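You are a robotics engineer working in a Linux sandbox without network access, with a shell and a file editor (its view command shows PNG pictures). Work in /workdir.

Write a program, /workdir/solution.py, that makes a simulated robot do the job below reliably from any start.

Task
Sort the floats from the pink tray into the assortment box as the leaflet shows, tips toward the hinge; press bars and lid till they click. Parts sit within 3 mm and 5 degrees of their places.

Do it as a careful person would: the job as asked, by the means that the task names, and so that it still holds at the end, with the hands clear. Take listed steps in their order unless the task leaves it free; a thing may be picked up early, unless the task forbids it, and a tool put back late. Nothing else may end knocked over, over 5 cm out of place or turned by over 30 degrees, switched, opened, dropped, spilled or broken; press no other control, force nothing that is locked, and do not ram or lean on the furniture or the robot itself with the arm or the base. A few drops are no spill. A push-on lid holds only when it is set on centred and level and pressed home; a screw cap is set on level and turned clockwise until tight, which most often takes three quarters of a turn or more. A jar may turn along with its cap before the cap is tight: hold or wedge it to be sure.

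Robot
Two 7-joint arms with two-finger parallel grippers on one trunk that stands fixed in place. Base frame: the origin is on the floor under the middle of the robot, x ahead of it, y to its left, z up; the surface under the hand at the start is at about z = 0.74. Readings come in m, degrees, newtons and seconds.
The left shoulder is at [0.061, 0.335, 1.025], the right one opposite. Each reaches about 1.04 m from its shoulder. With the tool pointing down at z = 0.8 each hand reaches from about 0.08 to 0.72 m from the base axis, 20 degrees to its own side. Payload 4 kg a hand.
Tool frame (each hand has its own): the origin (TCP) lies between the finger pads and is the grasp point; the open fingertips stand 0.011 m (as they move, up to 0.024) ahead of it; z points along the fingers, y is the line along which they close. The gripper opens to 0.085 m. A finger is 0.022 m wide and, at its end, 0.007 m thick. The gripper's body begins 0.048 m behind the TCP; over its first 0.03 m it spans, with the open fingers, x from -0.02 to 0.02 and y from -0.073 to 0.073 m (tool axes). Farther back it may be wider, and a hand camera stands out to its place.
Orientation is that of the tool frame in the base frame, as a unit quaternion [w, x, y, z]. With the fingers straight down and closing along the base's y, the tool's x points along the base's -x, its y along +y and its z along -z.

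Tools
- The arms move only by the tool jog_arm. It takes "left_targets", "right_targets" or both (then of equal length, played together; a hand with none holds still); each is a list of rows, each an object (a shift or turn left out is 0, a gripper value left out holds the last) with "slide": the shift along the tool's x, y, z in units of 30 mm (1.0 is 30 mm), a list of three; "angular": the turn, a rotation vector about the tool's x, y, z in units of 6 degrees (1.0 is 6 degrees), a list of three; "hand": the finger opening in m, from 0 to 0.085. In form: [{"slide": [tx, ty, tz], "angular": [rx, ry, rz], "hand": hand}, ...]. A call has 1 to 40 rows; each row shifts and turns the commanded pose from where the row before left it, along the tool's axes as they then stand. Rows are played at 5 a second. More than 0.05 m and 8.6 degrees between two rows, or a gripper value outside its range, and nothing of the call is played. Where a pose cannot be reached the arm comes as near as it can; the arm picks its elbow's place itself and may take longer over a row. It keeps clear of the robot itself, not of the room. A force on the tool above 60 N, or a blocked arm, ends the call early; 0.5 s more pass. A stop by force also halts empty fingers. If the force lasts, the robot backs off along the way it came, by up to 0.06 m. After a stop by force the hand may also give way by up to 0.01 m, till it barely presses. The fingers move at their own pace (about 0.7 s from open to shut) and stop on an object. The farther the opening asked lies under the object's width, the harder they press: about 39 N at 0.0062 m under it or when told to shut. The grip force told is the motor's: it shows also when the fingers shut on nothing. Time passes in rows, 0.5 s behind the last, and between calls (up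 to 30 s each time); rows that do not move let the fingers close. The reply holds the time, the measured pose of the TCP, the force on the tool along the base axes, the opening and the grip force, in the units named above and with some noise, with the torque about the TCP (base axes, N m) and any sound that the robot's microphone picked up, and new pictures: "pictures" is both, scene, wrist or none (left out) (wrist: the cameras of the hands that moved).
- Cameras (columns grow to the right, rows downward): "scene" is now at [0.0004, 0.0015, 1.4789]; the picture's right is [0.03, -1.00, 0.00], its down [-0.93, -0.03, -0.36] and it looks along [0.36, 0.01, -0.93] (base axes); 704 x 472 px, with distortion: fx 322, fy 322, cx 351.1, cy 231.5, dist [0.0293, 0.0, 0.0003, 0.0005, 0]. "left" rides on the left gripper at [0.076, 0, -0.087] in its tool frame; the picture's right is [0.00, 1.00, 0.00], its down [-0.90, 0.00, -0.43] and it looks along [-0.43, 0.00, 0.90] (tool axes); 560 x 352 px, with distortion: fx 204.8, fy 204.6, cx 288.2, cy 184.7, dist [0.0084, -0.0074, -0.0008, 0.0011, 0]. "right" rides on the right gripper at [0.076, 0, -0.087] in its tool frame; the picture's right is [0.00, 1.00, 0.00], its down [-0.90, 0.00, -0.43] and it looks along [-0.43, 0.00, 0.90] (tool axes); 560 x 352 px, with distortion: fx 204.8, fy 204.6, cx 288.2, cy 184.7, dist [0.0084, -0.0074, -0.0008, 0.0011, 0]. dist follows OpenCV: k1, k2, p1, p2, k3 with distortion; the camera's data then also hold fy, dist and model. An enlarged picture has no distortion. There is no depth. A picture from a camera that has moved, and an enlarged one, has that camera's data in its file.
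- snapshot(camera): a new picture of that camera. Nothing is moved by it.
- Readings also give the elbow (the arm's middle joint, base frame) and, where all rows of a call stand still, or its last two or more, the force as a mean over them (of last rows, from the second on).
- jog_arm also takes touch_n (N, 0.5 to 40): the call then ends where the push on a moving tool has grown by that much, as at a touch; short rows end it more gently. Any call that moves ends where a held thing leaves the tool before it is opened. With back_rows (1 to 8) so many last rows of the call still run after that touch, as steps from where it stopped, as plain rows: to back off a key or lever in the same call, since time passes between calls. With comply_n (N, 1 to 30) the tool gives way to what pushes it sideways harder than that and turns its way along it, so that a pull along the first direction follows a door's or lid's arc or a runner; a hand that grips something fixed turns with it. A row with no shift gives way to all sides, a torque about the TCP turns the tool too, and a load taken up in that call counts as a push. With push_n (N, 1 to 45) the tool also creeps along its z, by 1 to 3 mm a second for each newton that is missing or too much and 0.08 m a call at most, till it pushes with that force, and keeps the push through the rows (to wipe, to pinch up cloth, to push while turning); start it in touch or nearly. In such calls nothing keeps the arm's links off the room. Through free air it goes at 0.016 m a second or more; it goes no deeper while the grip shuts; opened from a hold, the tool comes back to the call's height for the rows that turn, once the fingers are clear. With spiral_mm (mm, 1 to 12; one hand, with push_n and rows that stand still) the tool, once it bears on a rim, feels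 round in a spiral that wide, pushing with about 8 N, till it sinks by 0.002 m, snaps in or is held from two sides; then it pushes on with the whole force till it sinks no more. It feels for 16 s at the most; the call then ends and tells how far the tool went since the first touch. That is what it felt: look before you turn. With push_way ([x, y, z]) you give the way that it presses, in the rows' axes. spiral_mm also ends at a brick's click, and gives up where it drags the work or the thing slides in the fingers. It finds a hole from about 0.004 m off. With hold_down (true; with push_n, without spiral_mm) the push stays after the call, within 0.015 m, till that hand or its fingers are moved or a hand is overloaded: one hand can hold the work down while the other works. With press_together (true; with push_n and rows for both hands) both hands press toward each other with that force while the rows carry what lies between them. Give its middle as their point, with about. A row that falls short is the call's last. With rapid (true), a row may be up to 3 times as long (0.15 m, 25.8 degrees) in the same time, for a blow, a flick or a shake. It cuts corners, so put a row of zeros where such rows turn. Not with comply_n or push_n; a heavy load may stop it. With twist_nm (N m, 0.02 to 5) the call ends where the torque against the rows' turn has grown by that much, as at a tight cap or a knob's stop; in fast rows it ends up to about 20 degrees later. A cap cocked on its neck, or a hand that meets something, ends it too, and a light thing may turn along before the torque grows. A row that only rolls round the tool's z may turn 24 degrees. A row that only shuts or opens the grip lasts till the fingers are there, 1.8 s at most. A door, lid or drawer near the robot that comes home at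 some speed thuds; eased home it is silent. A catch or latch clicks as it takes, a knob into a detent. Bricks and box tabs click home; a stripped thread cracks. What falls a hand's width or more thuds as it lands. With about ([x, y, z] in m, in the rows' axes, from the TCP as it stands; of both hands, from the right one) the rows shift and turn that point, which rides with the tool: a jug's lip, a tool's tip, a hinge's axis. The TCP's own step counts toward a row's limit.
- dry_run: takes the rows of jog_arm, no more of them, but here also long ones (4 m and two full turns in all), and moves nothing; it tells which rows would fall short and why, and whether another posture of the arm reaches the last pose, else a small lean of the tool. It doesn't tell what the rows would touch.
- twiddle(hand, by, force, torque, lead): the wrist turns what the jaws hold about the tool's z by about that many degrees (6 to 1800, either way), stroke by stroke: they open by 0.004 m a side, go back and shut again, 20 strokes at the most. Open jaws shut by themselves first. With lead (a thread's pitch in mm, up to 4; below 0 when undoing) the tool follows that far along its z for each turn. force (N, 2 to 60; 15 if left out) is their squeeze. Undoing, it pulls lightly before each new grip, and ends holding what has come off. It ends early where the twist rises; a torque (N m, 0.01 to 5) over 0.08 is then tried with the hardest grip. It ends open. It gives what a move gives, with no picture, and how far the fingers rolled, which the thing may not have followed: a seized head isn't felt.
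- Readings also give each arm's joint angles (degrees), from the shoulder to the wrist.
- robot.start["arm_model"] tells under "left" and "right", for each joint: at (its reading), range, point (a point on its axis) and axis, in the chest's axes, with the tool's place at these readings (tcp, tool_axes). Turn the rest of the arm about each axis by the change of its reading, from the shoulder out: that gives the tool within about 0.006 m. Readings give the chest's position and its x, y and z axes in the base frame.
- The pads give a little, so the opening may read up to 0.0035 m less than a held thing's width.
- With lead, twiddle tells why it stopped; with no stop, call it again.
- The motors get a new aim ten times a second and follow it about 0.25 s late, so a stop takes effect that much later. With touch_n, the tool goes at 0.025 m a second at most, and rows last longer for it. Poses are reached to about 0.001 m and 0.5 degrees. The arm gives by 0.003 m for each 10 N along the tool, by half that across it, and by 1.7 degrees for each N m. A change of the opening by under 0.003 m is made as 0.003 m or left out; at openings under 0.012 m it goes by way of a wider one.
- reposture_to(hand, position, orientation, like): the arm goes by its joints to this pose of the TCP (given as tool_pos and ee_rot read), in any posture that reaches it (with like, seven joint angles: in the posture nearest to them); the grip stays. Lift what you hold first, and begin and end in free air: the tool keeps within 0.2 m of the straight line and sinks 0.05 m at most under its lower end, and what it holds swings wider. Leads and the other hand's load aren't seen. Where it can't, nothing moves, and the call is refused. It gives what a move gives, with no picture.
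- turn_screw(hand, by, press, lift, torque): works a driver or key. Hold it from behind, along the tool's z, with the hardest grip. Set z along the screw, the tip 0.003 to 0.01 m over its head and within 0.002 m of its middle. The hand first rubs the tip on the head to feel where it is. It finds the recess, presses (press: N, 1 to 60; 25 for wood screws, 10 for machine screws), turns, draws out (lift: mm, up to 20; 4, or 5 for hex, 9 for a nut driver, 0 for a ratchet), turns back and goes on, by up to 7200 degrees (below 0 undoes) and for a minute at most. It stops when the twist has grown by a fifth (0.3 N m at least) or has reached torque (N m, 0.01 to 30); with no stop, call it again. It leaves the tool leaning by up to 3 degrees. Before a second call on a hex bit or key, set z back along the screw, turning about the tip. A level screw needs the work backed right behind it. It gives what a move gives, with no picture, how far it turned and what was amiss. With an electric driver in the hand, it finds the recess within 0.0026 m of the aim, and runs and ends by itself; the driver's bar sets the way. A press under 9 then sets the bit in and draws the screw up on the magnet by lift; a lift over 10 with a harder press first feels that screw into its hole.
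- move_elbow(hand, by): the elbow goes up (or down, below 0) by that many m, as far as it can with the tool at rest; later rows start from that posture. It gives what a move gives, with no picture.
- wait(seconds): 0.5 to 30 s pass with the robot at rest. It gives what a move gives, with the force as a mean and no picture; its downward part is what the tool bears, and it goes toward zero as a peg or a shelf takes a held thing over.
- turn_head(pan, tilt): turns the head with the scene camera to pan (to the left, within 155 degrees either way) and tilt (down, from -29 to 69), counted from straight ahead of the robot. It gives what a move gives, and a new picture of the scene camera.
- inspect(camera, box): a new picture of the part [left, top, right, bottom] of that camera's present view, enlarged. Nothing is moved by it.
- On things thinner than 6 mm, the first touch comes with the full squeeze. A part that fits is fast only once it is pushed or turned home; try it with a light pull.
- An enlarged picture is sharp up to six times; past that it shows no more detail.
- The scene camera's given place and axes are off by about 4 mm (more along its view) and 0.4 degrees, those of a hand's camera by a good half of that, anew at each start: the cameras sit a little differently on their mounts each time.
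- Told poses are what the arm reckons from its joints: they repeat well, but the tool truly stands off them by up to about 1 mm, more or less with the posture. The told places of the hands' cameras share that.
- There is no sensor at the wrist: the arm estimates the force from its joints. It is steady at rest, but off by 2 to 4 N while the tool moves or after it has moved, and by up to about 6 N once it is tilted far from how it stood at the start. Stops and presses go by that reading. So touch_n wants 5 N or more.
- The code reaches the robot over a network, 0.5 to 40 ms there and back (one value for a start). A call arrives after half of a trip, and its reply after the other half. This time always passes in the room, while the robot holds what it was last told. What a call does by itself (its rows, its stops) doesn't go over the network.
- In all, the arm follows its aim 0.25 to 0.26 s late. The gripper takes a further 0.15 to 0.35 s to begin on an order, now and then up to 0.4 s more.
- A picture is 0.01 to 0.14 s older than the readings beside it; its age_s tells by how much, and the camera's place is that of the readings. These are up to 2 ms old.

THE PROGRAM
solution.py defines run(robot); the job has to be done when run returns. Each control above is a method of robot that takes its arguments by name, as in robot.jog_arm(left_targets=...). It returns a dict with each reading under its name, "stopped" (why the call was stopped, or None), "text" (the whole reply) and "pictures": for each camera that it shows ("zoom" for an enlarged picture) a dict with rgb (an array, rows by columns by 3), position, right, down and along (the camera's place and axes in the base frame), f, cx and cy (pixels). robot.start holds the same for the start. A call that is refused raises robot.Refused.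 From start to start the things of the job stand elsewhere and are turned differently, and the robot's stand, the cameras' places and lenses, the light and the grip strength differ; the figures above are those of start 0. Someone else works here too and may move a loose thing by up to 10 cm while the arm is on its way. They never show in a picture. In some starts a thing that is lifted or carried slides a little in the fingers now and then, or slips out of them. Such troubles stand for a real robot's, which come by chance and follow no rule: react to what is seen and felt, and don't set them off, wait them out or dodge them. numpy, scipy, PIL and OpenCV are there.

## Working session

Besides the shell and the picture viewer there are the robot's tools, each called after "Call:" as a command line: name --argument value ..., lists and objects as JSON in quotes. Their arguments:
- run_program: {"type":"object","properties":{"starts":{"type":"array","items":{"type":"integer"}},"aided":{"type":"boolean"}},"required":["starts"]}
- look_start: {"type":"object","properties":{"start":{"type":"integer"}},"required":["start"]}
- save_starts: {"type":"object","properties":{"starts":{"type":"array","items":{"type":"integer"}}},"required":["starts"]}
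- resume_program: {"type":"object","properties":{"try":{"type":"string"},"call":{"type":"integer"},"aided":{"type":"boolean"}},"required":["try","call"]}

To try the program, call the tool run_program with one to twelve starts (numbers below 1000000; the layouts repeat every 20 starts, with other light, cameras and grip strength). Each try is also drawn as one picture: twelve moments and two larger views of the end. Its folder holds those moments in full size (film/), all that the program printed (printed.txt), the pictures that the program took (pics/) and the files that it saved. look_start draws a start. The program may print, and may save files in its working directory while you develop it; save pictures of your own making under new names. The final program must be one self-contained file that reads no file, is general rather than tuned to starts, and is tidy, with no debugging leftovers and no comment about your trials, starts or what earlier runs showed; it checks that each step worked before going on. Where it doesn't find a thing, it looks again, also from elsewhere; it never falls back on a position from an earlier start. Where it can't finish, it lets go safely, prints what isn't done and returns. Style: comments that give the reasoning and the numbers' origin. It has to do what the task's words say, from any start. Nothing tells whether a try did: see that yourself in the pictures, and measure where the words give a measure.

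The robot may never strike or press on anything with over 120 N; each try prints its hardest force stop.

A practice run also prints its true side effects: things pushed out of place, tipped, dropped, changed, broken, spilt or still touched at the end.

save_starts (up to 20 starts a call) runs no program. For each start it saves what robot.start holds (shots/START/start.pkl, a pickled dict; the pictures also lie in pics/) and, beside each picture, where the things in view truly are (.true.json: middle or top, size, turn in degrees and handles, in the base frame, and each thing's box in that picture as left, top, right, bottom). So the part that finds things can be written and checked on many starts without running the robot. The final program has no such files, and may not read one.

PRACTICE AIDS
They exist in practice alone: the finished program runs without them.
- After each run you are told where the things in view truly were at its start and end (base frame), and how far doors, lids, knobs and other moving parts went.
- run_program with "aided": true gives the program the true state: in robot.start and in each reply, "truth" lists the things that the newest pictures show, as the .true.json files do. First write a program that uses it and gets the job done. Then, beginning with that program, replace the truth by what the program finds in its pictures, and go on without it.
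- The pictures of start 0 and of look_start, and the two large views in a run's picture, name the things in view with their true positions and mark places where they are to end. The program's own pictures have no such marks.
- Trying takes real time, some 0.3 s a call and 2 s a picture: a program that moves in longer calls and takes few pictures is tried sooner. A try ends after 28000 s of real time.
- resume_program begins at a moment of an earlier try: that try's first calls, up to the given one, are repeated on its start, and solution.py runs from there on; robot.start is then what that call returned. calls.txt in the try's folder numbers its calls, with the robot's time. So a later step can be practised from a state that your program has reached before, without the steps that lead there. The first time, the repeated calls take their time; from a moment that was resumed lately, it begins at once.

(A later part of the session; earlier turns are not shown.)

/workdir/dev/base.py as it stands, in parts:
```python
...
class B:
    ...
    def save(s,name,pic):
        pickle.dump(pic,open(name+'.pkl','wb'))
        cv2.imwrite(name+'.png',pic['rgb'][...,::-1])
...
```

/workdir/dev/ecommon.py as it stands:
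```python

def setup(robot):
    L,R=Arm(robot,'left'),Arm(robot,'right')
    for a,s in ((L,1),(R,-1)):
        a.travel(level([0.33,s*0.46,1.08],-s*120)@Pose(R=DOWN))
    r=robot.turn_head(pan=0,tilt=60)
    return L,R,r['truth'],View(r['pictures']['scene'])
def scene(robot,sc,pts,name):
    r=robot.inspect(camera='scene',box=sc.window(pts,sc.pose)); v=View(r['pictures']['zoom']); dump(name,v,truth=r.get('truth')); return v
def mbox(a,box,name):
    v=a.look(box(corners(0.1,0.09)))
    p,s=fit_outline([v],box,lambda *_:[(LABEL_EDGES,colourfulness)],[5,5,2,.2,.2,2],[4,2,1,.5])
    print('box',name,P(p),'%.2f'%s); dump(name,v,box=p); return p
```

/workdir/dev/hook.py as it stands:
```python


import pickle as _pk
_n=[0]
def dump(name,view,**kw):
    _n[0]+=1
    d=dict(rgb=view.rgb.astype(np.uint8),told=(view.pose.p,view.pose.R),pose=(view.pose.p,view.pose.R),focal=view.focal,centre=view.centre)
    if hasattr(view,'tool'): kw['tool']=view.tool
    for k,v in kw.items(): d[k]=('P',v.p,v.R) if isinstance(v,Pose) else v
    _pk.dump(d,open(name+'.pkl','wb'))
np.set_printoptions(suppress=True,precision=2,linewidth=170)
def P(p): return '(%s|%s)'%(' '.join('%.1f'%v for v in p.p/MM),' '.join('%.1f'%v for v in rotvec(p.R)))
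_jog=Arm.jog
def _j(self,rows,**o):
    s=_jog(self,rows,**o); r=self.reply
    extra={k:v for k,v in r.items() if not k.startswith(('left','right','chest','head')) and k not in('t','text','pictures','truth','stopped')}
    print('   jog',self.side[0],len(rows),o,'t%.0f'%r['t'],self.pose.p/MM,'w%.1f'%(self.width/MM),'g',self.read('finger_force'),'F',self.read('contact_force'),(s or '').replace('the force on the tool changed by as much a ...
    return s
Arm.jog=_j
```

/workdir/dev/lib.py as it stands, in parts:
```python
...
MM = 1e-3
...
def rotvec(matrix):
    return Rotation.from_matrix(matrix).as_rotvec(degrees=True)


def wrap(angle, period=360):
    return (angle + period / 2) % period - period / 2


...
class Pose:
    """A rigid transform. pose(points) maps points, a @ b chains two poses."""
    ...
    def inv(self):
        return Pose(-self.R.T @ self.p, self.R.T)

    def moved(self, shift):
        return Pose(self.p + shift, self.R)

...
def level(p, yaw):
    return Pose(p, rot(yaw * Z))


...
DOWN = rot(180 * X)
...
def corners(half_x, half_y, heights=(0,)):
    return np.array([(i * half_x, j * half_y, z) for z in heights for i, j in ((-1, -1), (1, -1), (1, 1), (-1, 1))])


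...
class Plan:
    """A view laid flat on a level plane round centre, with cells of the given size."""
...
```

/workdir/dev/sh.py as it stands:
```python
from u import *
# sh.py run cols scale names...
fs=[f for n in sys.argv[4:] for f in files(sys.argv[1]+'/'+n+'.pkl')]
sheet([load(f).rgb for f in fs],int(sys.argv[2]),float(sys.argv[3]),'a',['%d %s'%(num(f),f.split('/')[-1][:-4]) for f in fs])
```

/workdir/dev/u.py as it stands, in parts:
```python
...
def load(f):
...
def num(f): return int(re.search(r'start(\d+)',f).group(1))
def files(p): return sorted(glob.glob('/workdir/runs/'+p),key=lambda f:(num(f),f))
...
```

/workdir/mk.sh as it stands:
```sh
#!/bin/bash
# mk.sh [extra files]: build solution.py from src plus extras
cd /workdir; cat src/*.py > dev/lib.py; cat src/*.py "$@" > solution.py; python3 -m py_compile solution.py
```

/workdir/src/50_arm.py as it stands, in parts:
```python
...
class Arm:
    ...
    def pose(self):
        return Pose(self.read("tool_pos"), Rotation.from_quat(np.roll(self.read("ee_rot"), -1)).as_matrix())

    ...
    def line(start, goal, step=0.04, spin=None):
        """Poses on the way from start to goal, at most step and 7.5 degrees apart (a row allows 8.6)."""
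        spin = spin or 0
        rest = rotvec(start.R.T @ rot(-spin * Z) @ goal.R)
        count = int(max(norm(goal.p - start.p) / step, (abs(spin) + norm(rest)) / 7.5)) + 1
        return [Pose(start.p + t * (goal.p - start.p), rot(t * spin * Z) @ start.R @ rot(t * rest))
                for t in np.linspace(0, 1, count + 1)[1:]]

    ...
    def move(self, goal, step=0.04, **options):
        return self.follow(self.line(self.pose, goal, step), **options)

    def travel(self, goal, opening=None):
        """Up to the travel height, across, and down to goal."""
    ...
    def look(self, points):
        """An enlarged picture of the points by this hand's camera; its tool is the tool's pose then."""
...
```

Call:
run_program --starts '[0,3]' --aided true

```text
start 0: the program ran to its end; ended at 383 s after 221 calls; force stops 1, the hardest at 63 N; side effects: none; picture: runs/010_start0/film.png
truly, at the start (base frame, m): assortment box middle [0.377, 0.094, 0.757], turned -88.0 degrees; big wooden float middle [0.523, 0.282, 0.751], turned -7.0 degrees; big wooden float middle [0.523, 0.393, 0.751], turned 13.0 degrees; big wooden float middle [0.351, 0.282, 0.751], turned -169.0 degrees; big pink float middle [0.523, 0.338, 0.75], turned 170.0 degrees; big pink float middle [0.523, 0.447, 0.75], turned -7.0 degrees; big pink float middle [0.351, 0.338, 0.75], turned 7.0 degrees; big lime float middle [0.438, 0.447, 0.751], turned 177.0 degrees; big lime float middle [0.352, 0.392, 0.751], turned 178.0 degrees; big lime float middle [0.35, 0.448, 0.751], turned -16.0 degrees; big orange float middle [0.435, 0.393, 0.753], turned -3.0 degrees; big orange float middle [0.435, 0.283, 0.753], turned -13.0 degrees; big orange float middle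 [0.435, 0.337, 0.753], turned 14.0 degrees; long divider middle [0.422, -0.095, 0.761], turned 0.0 degrees; short divider middle [0.422, -0.135, 0.761], turned 0.0 degrees; keeper bar middle [0.4, -0.334, 0.746], turned -176.0 degrees
truly, at the end (base frame, m): assortment box middle [0.393, 0.098, 0.757], turned -89.0 degrees; big wooden float middle [0.428, 0.188, 0.75], turned 9.0 degrees; big wooden float middle [0.416, 0.157, 0.751], turned -177.0 degrees; big wooden float middle [0.436, 0.125, 0.75], turned 4.0 degrees; big pink float middle [0.523, 0.338, 0.75], turned 170.0 degrees; big pink float middle [0.523, 0.447, 0.75], turned -7.0 degrees; big pink float middle [0.351, 0.338, 0.75], turned 7.0 degrees; big lime float middle [0.438, 0.447, 0.751], turned 177.0 degrees; big lime float middle [0.352, 0.392, 0.751], turned 178.0 degrees; big lime float middle [0.35, 0.448, 0.751], turned -16.0 degrees; big orange float middle [0.35, 0.07, 0.752], turned 9.0 degrees; big orange float middle [0.353, 0.04, 0.752], turned 22.0 degrees; big orange float middle [0.349, 0.007, 0.751], turned 0.0 degrees; long divider middle [0.422, -0.095, 0.761], turned 0.0 degrees; short divider middle [0.422, -0.135, 0.761], turned 0.0 degrees; keeper bar middle [0.41, 0.053, 0.753], turned -82.0 degrees

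start 3: the program ran to its end; ended at 404 s after 223 calls; force stops 0; side effects: none; picture: runs/010_start3/film.png
truly, at the start (base frame, m): assortment box middle [0.392, 0.093, 0.757], turned -86.0 degrees; big wooden float middle [0.523, 0.282, 0.751], turned -7.0 degrees; big wooden float middle [0.523, 0.393, 0.751], turned 13.0 degrees; big wooden float middle [0.351, 0.282, 0.751], turned -169.0 degrees; big pink float middle [0.523, 0.338, 0.75], turned 170.0 degrees; big pink float middle [0.523, 0.447, 0.75], turned -7.0 degrees; big pink float middle [0.351, 0.338, 0.75], turned 7.0 degrees; big lime float middle [0.438, 0.447, 0.751], turned 177.0 degrees; big lime float middle [0.352, 0.392, 0.751], turned 178.0 degrees; big lime float middle [0.35, 0.448, 0.751], turned -16.0 degrees; big orange float middle [0.435, 0.393, 0.753], turned -3.0 degrees; big orange float middle [0.435, 0.283, 0.753], turned -13.0 degrees; big orange float middle [0.435, 0.337, 0.753], turned 14.0 degrees; long divider middle [0.422, -0.095, 0.761], turned 0.0 degrees; short divider middle [0.422, -0.135, 0.761], turned 0.0 degrees; keeper bar middle [0.357, -0.195, 0.754], turned 0.0 degrees
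truly, at the end (base frame, m): assortment box middle [0.335, 0.091, 0.757], turned -80.0 degrees; big wooden float middle [0.523, 0.282, 0.751], turned -7.0 degrees; big wooden float middle [0.523, 0.393, 0.751], turned 13.0 degrees; big wooden float middle [0.351, 0.282, 0.751], turned -169.0 degrees; big pink float middle [0.385, 0.073, 0.749], turned 9.0 degrees; big pink float middle [0.385, 0.041, 0.749], turned 13.0 degrees; big pink float middle [0.389, 0.01, 0.749], turned 12.0 degrees; big lime float middle [0.386, 0.189, 0.75], turned 86.0 degrees; big lime float middle [0.402, 0.147, 0.762], turned -84.0 degrees; big lime float middle [0.391, 0.147, 0.75], turned -91.0 degrees; big orange float middle [0.435, 0.393, 0.753], turned -3.0 degrees; big orange float middle [0.435, 0.283, 0.753], turned -13.0 degrees; big orange float middle [0.435, 0.337, 0.753], turned 14.0 degrees; long divider middle [0.422, -0.095, 0.761], turned 0.0 degrees; short divider middle [0.422, -0.135, 0.761], turned 0.0 degrees; keeper bar middle [0.422, 0.049, 0.754], turned 100.0 degrees
```

```bash
cd /workdir && grep -v '{} t' runs/010_start0/printed.txt | cut -c1-190 | awk 'NR<36 || NR>70'; cd dev; python3 sh.py '010_start0' 4 .8 'f00[0-3]' 'f01[0-3]' 'f31[0-3]' 'b0[0-3]' 'd[0-6]'
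```

```text
True (0.1 -0.3 3.9|-0.1 -0.2 -0.1)
box box0 (378.4 95.0 742.7|0.1 -0.1 -87.8) 1.00
float wooden float (523.3 283.6 751.4|-0.2 -4.0 -7.0) 0.8894645149509112
   jog l 6 {'touch_n': 8} t25 [525.7 283.1 771.8] w27.2 g 0.0 F [-0.8  1.8 -0.3]  
off (0.0 -0.2 0.3|0.0 0.1 -0.1)
box f00box (378.9 95.4 742.2|0.2 -0.1 -88.3) 0.95
held (2.3 0.0 20.3|0.7 175.9 -0.1) (3.5 0.0 20.6|1.0 176.1 -0.1) 0.8628649953996239
   jog l 5 {'touch_n': 8} t33 [418.  185.9 787.9] w15.0 g 18.5 F [-2.   2.4 -0.2]  
off (0.1 0.0 -17.7|-0.3 0.2 -0.1)
   jog l 6 {'touch_n': 6} t35 [418.8 185.4 772.5] w15.0 g 18.8 F [-0.7  1.   1.5] stopped in row 6 (left hand): touch {'stopped in row 6 (left hand)': "the force on the tool changed by as mu
off (-0.7 -0.5 -2.3|0.1 -0.3 0.0)
placed (2.8 -0.7 0.0|0.0 -0.0 0.6) 0.9647597783269026
float wooden float (522.9 393.4 751.4|0.4 -4.0 12.5) 0.8762968968695555
   jog l 6 {'touch_n': 8} t48 [525.  394.2 771.5] w27.5 g 0.0 F [-1.5  2.4  1.1]  
off (0.3 0.3 0.6|-0.0 0.1 -0.2)
box f01box (379.0 95.4 741.8|0.3 -0.2 -88.3) 0.91
held (2.1 0.0 20.1|-0.4 175.9 0.1) (3.2 0.1 20.5|0.4 176.0 0.1) 0.8296240188570974
   jog l 5 {'touch_n': 8} t56 [419.  155.2 787.5] w15.0 g 18.5 F [-1.3  1.6 -1.1]  
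off (-0.2 0.5 -17.8|-0.3 -0.1 0.1)
   jog l 6 {'touch_n': 6} t58 [419.5 154.2 772.7] w15.0 g 17.8 F [-0.8  0.8  0.5] stopped in row 6 (left hand): touch {'stopped in row 6 (left hand)': "the force on the tool changed by as mu
off (-0.7 -0.5 -3.0|0.3 0.0 -0.0)
placed (2.6 -0.8 0.0|0.0 -0.0 0.6) 0.9547167863093842
float wooden float (349.8 283.1 751.4|-5.9 -0.6 -168.4) 0.7925382167631497
   jog l 6 {'touch_n': 8} t74 [347.8 283.4 772.2] w27.5 g 0.0 F [-0.1  1.  -0.2]  
off (0.6 -0.7 -0.1|0.0 -0.1 -0.2)
box f02box (378.3 94.8 742.1|0.4 -0.0 -88.4) 0.94
held (2.1 0.0 20.7|-0.4 176.1 -0.1) (3.4 0.1 21.1|-2.8 176.3 -0.1) 0.8484642821032359
   jog l 5 {'touch_n': 8} t87 [419.9 123.6 789.2] w15.0 g 18.5 F [-3.1  2.4  0.1]  
off (-0.9 0.2 -18.6|0.2 0.1 -0.5)
   jog l 7 {'touch_n': 6} t89 [419.2 122.7 772.4] w15.0 g 18.4 F [-2.4  1.5  3.8]  
off (-0.0 -0.6 -1.8|-0.1 -0.3 0.0)
placed (2.1 -0.5 -0.0|0.0 -0.0 -0.2) 0.9626755798403442
float orange float (434.8 393.3 752.7|-0.6 -7.0 -2.5) 0.957724794616987
   jog l 6 {'touch_n': 8} t110 [432.4 393.4 772.5] w28.9 g 0.1 F [-1.4  1.7  0.4]  
off (-0.0 0.0 0.4|0.0 0.1 -0.2)
   jog r 9 {'touch_n': 6} t232 [438.5 156.2 783.4] w11.9 g 25.8 F [ 0.7 -1.9  3.6]  
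off (0.1 -0.4 -0.5|0.0 -0.0 0.1)
   jog r 6 {'push_n': 10} t234 [438.8 156.8 783.4] w11.9 g 24.9 F [ 0.4 -1.5  9.1]  
off 10 (-0.5 -0.7 -0.5|0.1 -0.1 0.1) 
   jog r 6 {'push_n': 20} t235 [439.  157.  782.1] w11.9 g 24.8 F [-2.4 -4.8 19.1]  {'heard': 'snap'}
off 20 (-0.7 -0.9 0.8|0.1 -0.3 0.1) heard: snap
   jog r 6 {'push_n': 35} t236 [438.9 158.1 777.5] w11.9 g 24.0 F [1.1 0.6 0.2] stopped in row 3 (right hand): the force on the tool passed its limit at 63 N (the readings are from after the
off 35 (-1.9 -0.8 5.4|0.1 -0.3 -0.0) stops so far: 1, the hardest at 63 N
stopped in row 3 (right hand): the force on the tool passed its limit at 63 N (the readings are from after the stop); the commanded pose is now the measured one
   jog r 8 {'touch_n': 6} t242 [438.  156.1 792.9] w0.0 g 30.0 F [ 0.6 -0.5  1.5] stopped in row 5 (right hand): touch {'stops so far': '1, the hardest at 63 N', 'stopped in row 5 (right han
top (0.2 0.1 -10.0|-0.0 0.0 0.0)
   jog r 8 {'push_n': 45} t244 [440.7 159.4 792.1] w0.0 g 29.0 F [ -8.5 -11.   45.8]  {'stops so far': '1, the hardest at 63 N'}
top (-3.0 -2.7 -9.2|0.5 -0.7 0.0) stops so far: 1, the hardest at 63 N
bar (488.8 -195.1 751.4|2.2 -0.4 -179.9) 0.675
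   jog r 5 {'touch_n': 8} t258 [ 489.1 -194.1  774.3] w25.5 g 0.0 F [ 0.3 -0.1  1.2]  {'stops so far': '1, the hardest at 63 N'}
box b3box (382.2 98.4 742.7|0.4 -0.3 -88.4) 0.62
held (0.4 0.0 22.7|-179.8 0.2 0.2) (0.5 -0.0 22.3|-179.8 -0.1 -0.9) 0.38235294117647056
   jog r 5 {'touch_n': 8} t274 [359.7  40.  799.7] w11.9 g 38.6 F [0.1 0.5 0.3]  {'stops so far': '1, the hardest at 63 N'}
off (0.3 -0.2 -15.7|-0.2 0.2 -0.3)
   jog r 9 {'touch_n': 6} t276 [359.7  40.1 789.9] w11.9 g 39.1 F [0.4 1.1 0.8] stopped in row 8 (right hand): touch {'stops so far': '1, the hardest at 63 N', 'stopped in row 8 (right hand)
off (0.1 -0.2 -5.9|0.3 -0.1 -0.3)
   jog r 6 {'push_n': 10} t278 [360.4  40.1 784.1] w11.9 g 39.5 F [ 1.1 -0.5  8.4]  {'stops so far': '1, the hardest at 63 N'}
off 10 (0.1 -0.9 -0.1|0.3 -0.1 0.2) stops so far: 1, the hardest at 63 N
   jog r 6 {'push_n': 20} t280 [360.5  40.3 783.8] w11.9 g 38.6 F [-0.9 -2.8 18.8]  {'stops so far': '1, the hardest at 63 N'}
off 20 (-0.1 -1.0 0.2|0.3 -0.1 0.2) stops so far: 1, the hardest at 63 N
   jog r 6 {'push_n': 35} t282 [360.5  40.3 782.8] w11.9 g 38.8 F [-3.5 -5.9 34.1]  {'heard': 'snap', 'stops so far': '1, the hardest at 63 N'}
off 35 (-0.2 -1.0 1.2|0.4 -0.1 0.2) heard: snap
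stops so far: 1, the hardest at 63 N
   jog r 2 {'touch_n': 6} t287 [359.7  40.1 783.1] w11.9 g 39.1 F [ 0.1  0.4 -1.2]  {'stops so far': '1, the hardest at 63 N'}
top (0.0 -0.2 0.9|-0.3 0.1 0.2)
   jog r 8 {'push_n': 45} t289 [360.3  41.5 775.6] w11.9 g 39.2 F [-6.8 -8.9 44.5]  {'stops so far': '1, the hardest at 63 N'}
top (-1.4 -0.9 8.4|-0.1 -0.5 0.4) stops so far: 1, the hardest at 63 N
bar (393.1 -335.6 744.2|0.3 -1.2 -176.2) 0.4
   jog r 5 {'touch_n': 8} t300 [ 392.8 -335.3  766.8] w26.5 g 0.1 F [0.5 0.8 1.3]  {'stops so far': '1, the hardest at 63 N'}
box b1box (383.9 97.0 742.1|0.4 -0.2 -88.8) 0.10
held (-0.4 0.0 22.6|179.8 -0.1 0.0) (-1.5 -0.0 23.2|179.8 0.1 0.9) 0.23529411764705882
   jog r 5 {'touch_n': 8} t310 [446.2  35.9 800.1] w11.9 g 22.9 F [ 0.6 -0.1  0.9]  {'stops so far': '1, the hardest at 63 N'}
off (1.4 -0.2 -15.8|-0.2 0.0 0.1)
   jog r 9 {'touch_n': 6} t312 [446.3  38.  783.5] w11.9 g 23.4 F [0.9 0.2 0.8]  {'stops so far': '1, the hardest at 63 N'}
off (-0.8 -0.3 0.8|-0.1 -0.1 0.1)
   jog r 6 {'push_n': 10} t314 [446.8  38.3 783.2] w11.9 g 23.5 F [-1.8 -2.1  9.1]  {'stops so far': '1, the hardest at 63 N'}
off 10 (-1.1 -0.8 1.1|0.0 -0.1 0.1) stops so far: 1, the hardest at 63 N
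   jog r 6 {'push_n': 20} t315 [447.2  38.8 783.1] w11.9 g 23.6 F [-3.8 -4.7 20. ]  {'stops so far': '1, the hardest at 63 N'}
off 20 (-1.6 -1.2 1.2|0.0 -0.1 0.1) stops so far: 1, the hardest at 63 N
   jog r 6 {'push_n': 35} t318 [447.5  40.6 771.7] w11.6 g 39.1 F [-4.7 -3.5 30.5]  {'stops so far': '1, the hardest at 63 N'}
off 35 (-3.5 -1.5 12.6|0.3 -0.6 -0.0) stops so far: 1, the hardest at 63 N
   jog r 2 {'touch_n': 6} t323 [445.6  36.9 783.9] w11.9 g 38.2 F [ 1.1 -0.4 -1.5]  {'stops so far': '1, the hardest at 63 N'}
top (0.3 0.5 0.4|0.2 0.5 -0.0)
   jog r 8 {'push_n': 45} t325 [448.1  40.1 772.2] w11.6 g 38.5 F [-6.1 -4.8 40.2]  {'stops so far': '1, the hardest at 63 N'}
top (-3.0 -2.1 12.1|0.7 -0.6 -0.0) stops so far: 1, the hardest at 63 N
53.409409319664064
   jog r 8 {'touch_n': 8} t336 [568.6 -17.1 865.6] w50.3 g 0.0 F [ 0.7  2.2 -2.4]  {'stops so far': '1, the hardest at 63 N'}
stops so far: 1, the hardest at 63 N
   jog r 24 {'touch_n': 6} t368 [305.6  95.1 813. ] w0.0 g 29.0 F [-0.1  0.1  1.7] stopped in row 22 (right hand): touch {'stops so far': '1, the hardest at 63 N', 'stopped in row 22 (right 
lid (0.2 0.3 -12.9|0.1 0.1 0.2)
   jog r 6 {'push_n': 8} t370 [305.4  95.  811.4] w0.0 g 29.0 F [-0.3 -1.9  7.9]  {'stops so far': '1, the hardest at 63 N'}
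lid 8 (0.3 0.5 -11.3|0.2 0.0 0.2) stops so far: 1, the hardest at 63 N
   jog r 6 {'push_n': 14} t372 [305.3  95.2 805.2] w0.0 g 29.2 F [-1.5 -2.9 14.3]  {'heard': 'click', 'stops so far': '1, the hardest at 63 N'}
lid 14 (0.1 0.6 -5.1|0.1 0.1 0.2) heard: click
stops so far: 1, the hardest at 63 N
   jog r 6 {'push_n': 20} t374 [305.2  95.5 805.1] w0.0 g 28.7 F [-1.3 -4.2 19.8]  {'stops so far': '1, the hardest at 63 N'}
lid 20 (-0.2 0.7 -5.0|0.3 0.0 0.2) stops so far: 1, the hardest at 63 N
   jog r 6 {'push_n': 30} t375 [305.6  95.9 804.9] w0.0 g 28.7 F [-2.7 -5.8 29.2]  {'stops so far': '1, the hardest at 63 N'}
lid 30 (-0.6 0.3 -4.8|0.6 -0.1 0.2) stops so far: 1, the hardest at 63 N
   jog r 6 {'push_n': 45} t377 [305.7  96.5 804.8] w0.0 g 28.7 F [ -4.9 -10.7  46.5]  {'stops so far': '1, the hardest at 63 N'}
lid 45 (-1.2 0.2 -4.7|0.7 -0.1 0.2) stops so far: 1, the hardest at 63 N
                                                                                                                                                                                              
```

View /workdir/pics/a.png

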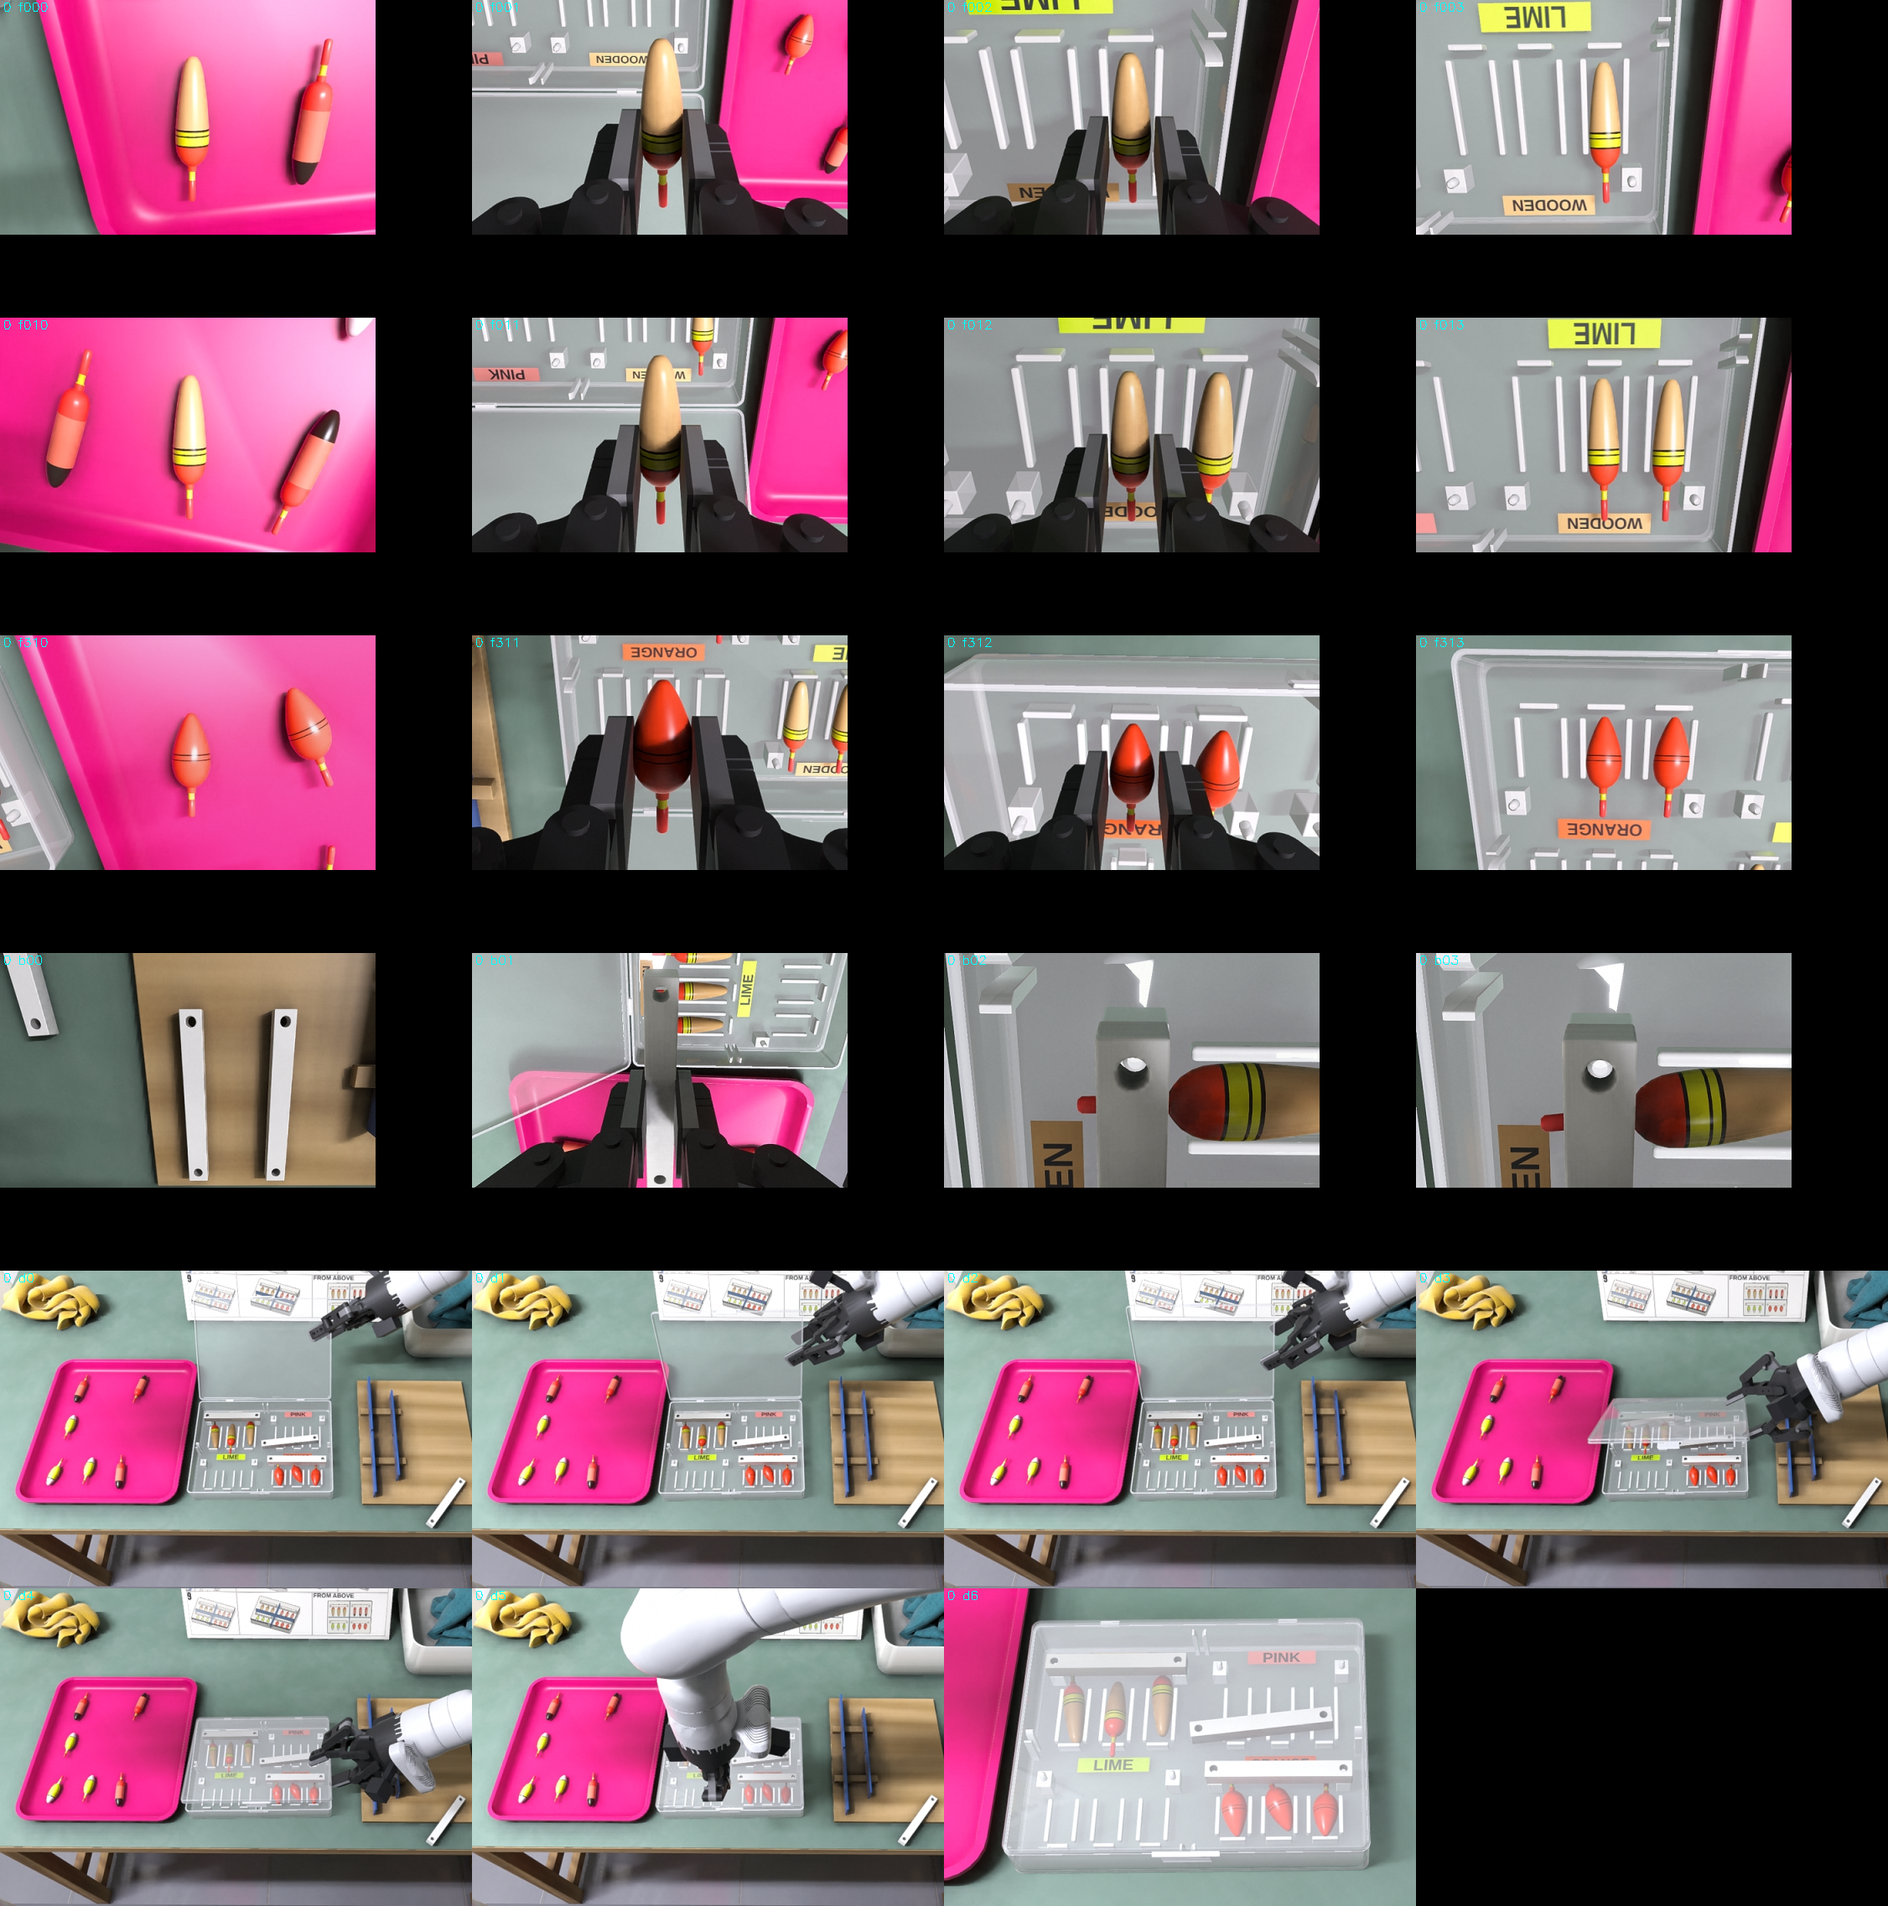

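```bash
cd /workdir && grep -A22 'off 20 (-0.1 -1.0' runs/010_start0/printed.txt | sed "s/'stops so far': '1, the hardest at 63 N'//" | cut -c1-260; echo; grep -v 'jog' runs/010_start3/printed.txt | grep -v '^off (\|^float\|^$' | cut -c1-130; cd dev; python3 sh.py '010_start3' 4 .6 'f2[012]3' 'b0[13]' 'b3[13]' b3box 'd[0126]'
```

```text
off 20 (-0.1 -1.0 0.2|0.3 -0.1 0.2) stops so far: 1, the hardest at 63 N
   jog r 6 {'push_n': 35} t282 [360.5  40.3 782.8] w11.9 g 38.8 F [-3.5 -5.9 34.1]  {'heard': 'snap', }
off 35 (-0.2 -1.0 1.2|0.4 -0.1 0.2) heard: snap
stops so far: 1, the hardest at 63 N
   jog r 1 {} t283 [361.   40.1 782.8] w16.7 g 0.1 F [0.6 0.6 0.6]  {}
   jog r 4 {} t285 [358.1  39.2 782.6] w16.7 g 0.1 F [ 0.5 -0.3 -1.1]  {}
   jog r 1 {} t286 [357.9  39.2 782.7] w11.9 g 38.8 F [ 1.  -0.2 -0.8]  {}
   jog r 2 {'touch_n': 6} t287 [359.7  40.1 783.1] w11.9 g 39.1 F [ 0.1  0.4 -1.2]  {}
top (0.0 -0.2 0.9|-0.3 0.1 0.2)
   jog r 8 {'push_n': 45} t289 [360.3  41.5 775.6] w11.9 g 39.2 F [-6.8 -8.9 44.5]  {}
top (-1.4 -0.9 8.4|-0.1 -0.5 0.4) stops so far: 1, the hardest at 63 N
   jog r 4 {} t291 [359.8  41.  783.9] w11.9 g 38.5 F [ 0.8 -0.3 -2. ]  {}
   jog r 22 {} t296 [ 429.9 -309.8  860.7] w50.3 g 0.1 F [ 0.6  0.8 -0.6]  {}
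bar (393.1 -335.6 744.2|0.3 -1.2 -176.2) 0.4
   jog r 5 {} t298 [ 393.4 -335.2  790.2] w26.5 g 0.0 F [0.3 0.1 0.3]  {}
   jog r 5 {'touch_n': 8} t300 [ 392.8 -335.3  766.8] w26.5 g 0.1 F [0.5 0.8 1.3]  {}
   jog r 1 {} t301 [ 392.7 -335.3  766.8] w11.9 g 23.0 F [0.4 1.  1.5]  {}
   jog r 4 {} t302 [ 393.1 -335.6  796.6] w11.9 g 23.0 F [ 0.2 -0.2 -1.2]  {}
   jog r 20 {} t307 [444.2  41.1 921. ] w11.9 g 23.7 F [ 0.1 -0.3  0.5]  {}
box b1box (383.9 97.0 742.1|0.4 -0.2 -88.8) 0.10
held (-0.4 0.0 22.6|179.8 -0.1 0.0) (-1.5 -0.0 23.2|179.8 0.1 0.9) 0.23529411764705882
   jog r 4 {} t308 [445.7  37.2 824.4] w11.9 g 23.5 F [-1.8  0.2  0.4]  {}
   jog r 5 {'touch_n': 8} t310 [446.2  35.9 800.1] w11.9 g 22.9 F [ 0.6 -0.1  0.9]  {}

True (1.0 2.0 -0.7|-0.0 0.2 0.3)
box box0 (391.3 93.1 742.8|-0.1 0.1 -86.3) 0.90
box f10box (391.5 92.8 742.8|0.1 0.1 -86.3) 0.94
held (-3.9 0.0 20.6|-0.5 -179.9 -0.0) (-2.8 0.0 20.5|0.2 179.7 0.0) 0.8778764094267525
placed (1.1 0.4 -0.0|-0.0 0.0 -0.1) 0.9708675247568049
box f11box (391.4 92.8 743.0|0.1 -0.0 -86.3) 0.92
held (-4.0 0.0 20.1|0.7 -179.9 -0.2) (-4.4 -0.0 20.0|0.1 -179.9 -0.2) 0.8574926215437263
placed (1.6 -0.0 0.0|-0.0 -0.0 0.3) 0.9476709474049705
box f12box (391.5 92.3 742.7|0.1 -0.0 -86.3) 0.97
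held (-4.0 0.0 20.2|0.5 -179.8 0.4) (-2.8 -0.0 19.9|-0.0 -179.9 0.4) 0.8576452289897333
placed (2.1 -0.2 0.0|0.0 0.0 1.0) 0.9731348551760771
box f20box (391.1 93.3 742.2|0.3 0.1 -86.2) 0.73
held (-5.5 0.0 20.3|0.1 175.9 -0.5) (-4.1 0.1 20.5|-0.6 176.5 -0.5) 0.8213843251408738
placed (1.5 0.4 0.0|0.0 0.0 0.4) 0.9495537699981322
box f21box (391.4 93.4 742.1|0.2 0.2 -86.2) 0.74
held (-6.1 0.0 20.1|-0.3 175.9 -0.4) (-5.3 -0.0 20.2|-1.6 176.4 -0.4) 0.8108648483757861
placed (1.5 -0.5 0.0|-0.0 -0.0 -0.6) 0.9605821299276525
box f22box (391.0 94.0 742.2|0.3 0.1 -86.3) 0.68
held (-5.5 0.0 20.7|-0.4 176.0 -0.3) (-5.0 0.0 20.8|-0.7 176.6 -0.3) 0.8171493447385728
placed (1.3 -0.5 -0.0|-0.0 -0.0 -0.3) 0.9564854741967734
True (-1.0 0.7 -2.7|-0.2 -0.1 0.1)
box box1 (393.2 93.7 742.5|0.4 -0.2 -86.6) 0.98
bar (487.7 -194.9 754.6|3.9 2.2 179.8) 0.9083333333333333
box b0box (393.0 94.3 742.7|0.3 -0.2 -86.7) 0.89
held (0.1 0.0 22.1|-179.7 0.4 -0.0) (-3.0 0.0 23.3|-179.6 -0.2 0.9) 0.24509803921568626
off 10 (-0.9 -0.4 -7.4|-0.2 0.2 0.2) 
off 20 (-1.2 -0.6 -7.3|-0.0 -0.2 0.3) 
off 35 (-3.6 -1.6 13.1|0.2 -0.7 0.0) 
top (0.0 -0.3 -0.5|0.1 -0.0 -0.0)
top (-3.3 -3.1 7.8|0.6 -0.9 -0.0) 
bar (488.2 -245.0 752.5|-0.6 1.2 179.9) 0.875
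box b3box (393.3 91.6 743.0|0.3 -0.3 -86.6) 0.40
held (0.6 0.0 21.6|-179.9 0.2 -0.2) (-1.8 0.1 22.2|-179.9 -0.2 1.1) 0.28431372549019607
off 10 (-0.2 -0.7 -7.1|-0.0 0.2 0.2) 
off 20 (-0.1 -0.8 -7.0|-0.0 -0.1 0.2) 
off 35 (-2.3 -1.8 5.5|0.2 -0.6 0.2) 
top (0.0 -0.2 0.5|-0.4 0.3 0.2)
top (-1.4 -0.3 8.6|-0.6 -0.7 0.3) 
bar (358.2 -195.2 754.4|4.6 2.5 179.7) 0.8833333333333333
box b1box (391.7 91.5 742.9|0.3 -0.2 -84.0) 0.15
held (0.4 0.0 22.2|179.7 -0.2 -0.0) (1.2 0.1 23.2|179.6 0.5 -1.4) 0.5098039215686274
off 10 (-0.8 -0.7 -7.1|0.3 -0.0 0.1) 
off 20 (-0.7 -2.2 -7.2|0.9 -0.1 0.2) 
off 35 (-2.8 -10.4 -1.8|2.3 -0.6 -0.2) 
top (1.1 1.4 -7.2|-0.6 0.0 0.1)
top (-2.5 -6.0 4.2|-0.4 -0.6 0.1) 
51.857881225142535
lid (-0.4 -1.0 -9.2|0.1 -0.1 -0.0)
lid 8 (-0.4 -0.8 -8.7|0.2 -0.1 -0.0) 
lid 14 (-0.5 -0.8 -8.2|0.2 -0.1 -0.0) 
lid 20 (-0.6 -0.8 -7.5|0.3 -0.1 -0.0) 
lid 30 (-2.0 -1.5 -3.7|0.3 -0.3 0.1) heard: click
lid 45 (-2.3 -1.7 -3.6|0.6 -0.4 0.1) 
                                                                                                                                  
```

View /workdir/pics/a.png

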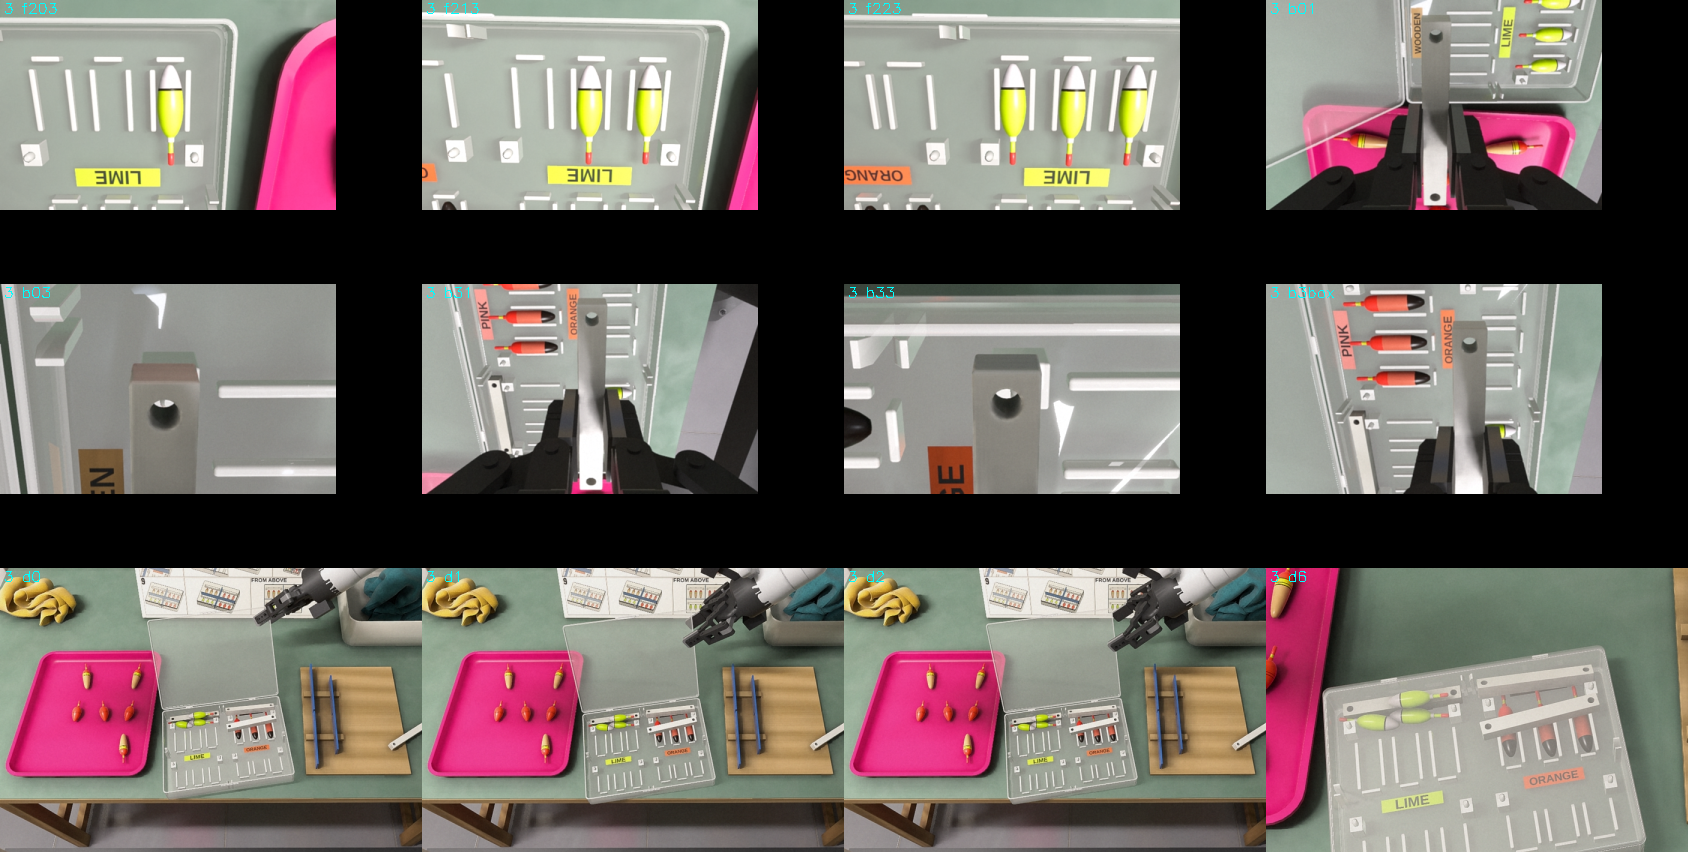

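```bash
cd /workdir/dev && cat > t7.py <<'EOF'
from u import *
import json
ims=[]
def pinkness(rgb): return (rgb[...,0]-rgb[...,1])/40
for f in files('007*/tray.pkl'):
    v=load(f); s=load(f.replace('tray','scene0'))
    o=[]
    for w in (s,v):
      for z in (.755,.765):
        pl=Plan(w,np.array([.45,.35,z]),(.3,.25),MM); m=np.uint8(pl.maps['magenta']>.5)
        c=max(cv2.findContours(m,cv2.RETR_EXTERNAL,cv2.CHAIN_APPROX_NONE)[0],key=cv2.contourArea)
        (j,i),sz,a=cv2.minAreaRect(c); o+=[i+150,j+100,max(sz),min(sz)]
    print(num(f),np.round(o).astype(int),round(wrap(a,90)))
for n in range(20):
    T=json.load(open(glob.glob(f'../shots/{n}/pics/*scene.true.json')[0])); T=T if isinstance(T,list) else T['things']
    if n==0: print(T[0])
    b=[t for t in T if 'box' in t['name']][0]; key='centre' if 'centre' in b else 'middle'; B=level(b[key],b['yaw'])
    q=np.array([B.inv()(t[key])[:2] for t in T if 'float' in t['name']])/MM
    q=q[(np.abs(q[:,0])<200)&(q[:,1]>60)&(q[:,1]<200)]
    print(n,np.round(b[key][:2],3),b['yaw'],np.round(q).astype(int).tolist())
EOF
python3 t7.py
```

```text
0 [434 364 296 271 429 359 292 267 438 363 301 246 438 364 291 239] 0
1 [536 314 298 269 529 310 294 266 538 314 301 247 538 316 292 239] 0
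2 [488 376 298 269 482 371 295 265 489 365 300 246 489 365 291 239] 0
3 [438 362 299 271 433 357 296 267 433 364 296 246 434 366 287 239] 0
4 [540 328 301 276 534 323 297 272 537 315 300 248 537 316 290 241] 0
7 [541 318 300 275 534 314 297 271 538 314 300 247 538 316 290 239] 0
8 [491 271 301 274 484 268 296 270 484 263 312 247 484 265 302 240] 0
10 [490 288 308 278 483 284 304 274 478 279 299 233 478 281 290 226] 2
13 [542 329 298 255 535 324 294 252 538 315 303 246 537 316 293 238] 0
14 [393 310 298 273 388 306 294 268 392 314 298 247 392 316 288 240] 0
15 [541 266 298 271 534 262 294 267 536 264 301 246 535 264 292 239] 0
19 [500 330 305 263 494 326 300 260 488 316 299 246 488 317 291 238] 0
{'name': 'assortment box', 'centre': [0.377, 0.094, 0.757], 'size': [0.237, 0.178, 0.034], 'yaw': -88.0, 'tilt': 0, 'foot_top_z': [0.74, 0.774], 'box': [267, 163, 367, 232]}
0 [0.38 0.09] -88.0 [[-183, 152], [-187, 65]]
1 [0.49 0.04] -82.0 [[-171, 160], [-185, 73]]
2 [0.47 0.11] 9.0 [[127, 155], [-44, 182], [40, 169]]
3 [0.39 0.09] -86.0 [[-179, 144]]
4 [0.48 0.02] -94.0 []
5 [0.43 0.04] -91.0 [[-192, 136]]
6 [0.44 0.01] -7.0 []
7 [0.5  0.03] -84.0 [[-189, 142]]
8 [ 0.42 -0.03] -91.0 []
9 [0.48 0.04] -87.0 [[-187, 147]]
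10 [0.46 0.01] -5.0 [[86, 182], [-86, 173], [-2, 179]]
11 [0.33 0.07] -84.0 [[-191, 170]]
12 [ 0.45 -0.  ] -88.0 [[-180, 126]]
13 [0.48 0.05] -2.0 [[131, 189], [-41, 183], [44, 186]]
14 [0.33 0.04] -89.0 [[-185, 145]]
15 [ 0.54 -0.01] -17.0 [[-139, 161], [-58, 186]]
16 [0.43 0.03] -83.0 [[-184, 167], [-196, 79]]
17 [0.45 0.04] -87.0 [[-182, 132]]
18 [ 0.36 -0.01] -89.0 [[-185, 165], [-188, 77]]
19 [0.47 0.03] 17.0 [[160, 163], [76, 190]]
```

```bash
cd /workdir && cat > dev/e3.py <<'EOF'

def run(robot):
    L,R,truth,sc=setup(robot); tr={t['name']:t for t in truth}
    fl=np.array([t['centre'] for t in truth if 'float' in t['name']]); c=(fl.max(0)+fl.min(0))/2
    if abs(tr['assortment box']['yaw'])<45:
        pts=c+corners(.25,.3)
        scene(robot,sc,pts,'t0')
        g=level([c[0],c[1]+.103,.744+.015+.004],90)@Pose(R=DOWN)
        L.travel(g.moved(.04*Z),opening=.075); dump('t1',L.look(g(corners(.06,.08,(.02,)))))
        L.move(g.moved(-.004*Z),.003,touch_n=6); dump('t2',L.look(g(corners(.06,.08,(.02,)))))
        L.move(L.pose.moved(.1*Y),.006,push_n=8)
        L.travel(level([0.33,0.46,1.08],90)@Pose(R=DOWN)); scene(robot,sc,pts,'t3')
    else:
        rng=np.random.default_rng(0); E=[]
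        aim=R.pose
        def go(goal,step,extra=0,**o):
            nonlocal aim
            way=[aim]+R.line(aim,goal,step)+[goal]*extra; aim=goal
            st=[a.inv()@b for a,b in zip(way,way[1:])]
            _jog(R,[{"slide": (s.p / 0.03).tolist(), "angular": (rotvec(s.R) / 6).tolist()} for s in st],**o)
            return np.r_[(R.pose.p-goal.p)/MM,rotvec(R.pose.R@goal.R.T)]
        for k in range(24):
            g=level([rng.uniform(.3,.5),rng.uniform(-.1,.1),.93],180)@Pose(R=DOWN)
            E.append([go(g.moved(.1*Z),.04,1),go(g.moved(.04*Z),.03),go(g.moved(.016*Z),.005),go(g,.002),go(g,.002)])
        np.save('E.npy',E)
    print(' '*2500)
EOF
./mk.sh dev/hook.py dev/ecommon.py dev/e3.py
```

```text
(no output)
```

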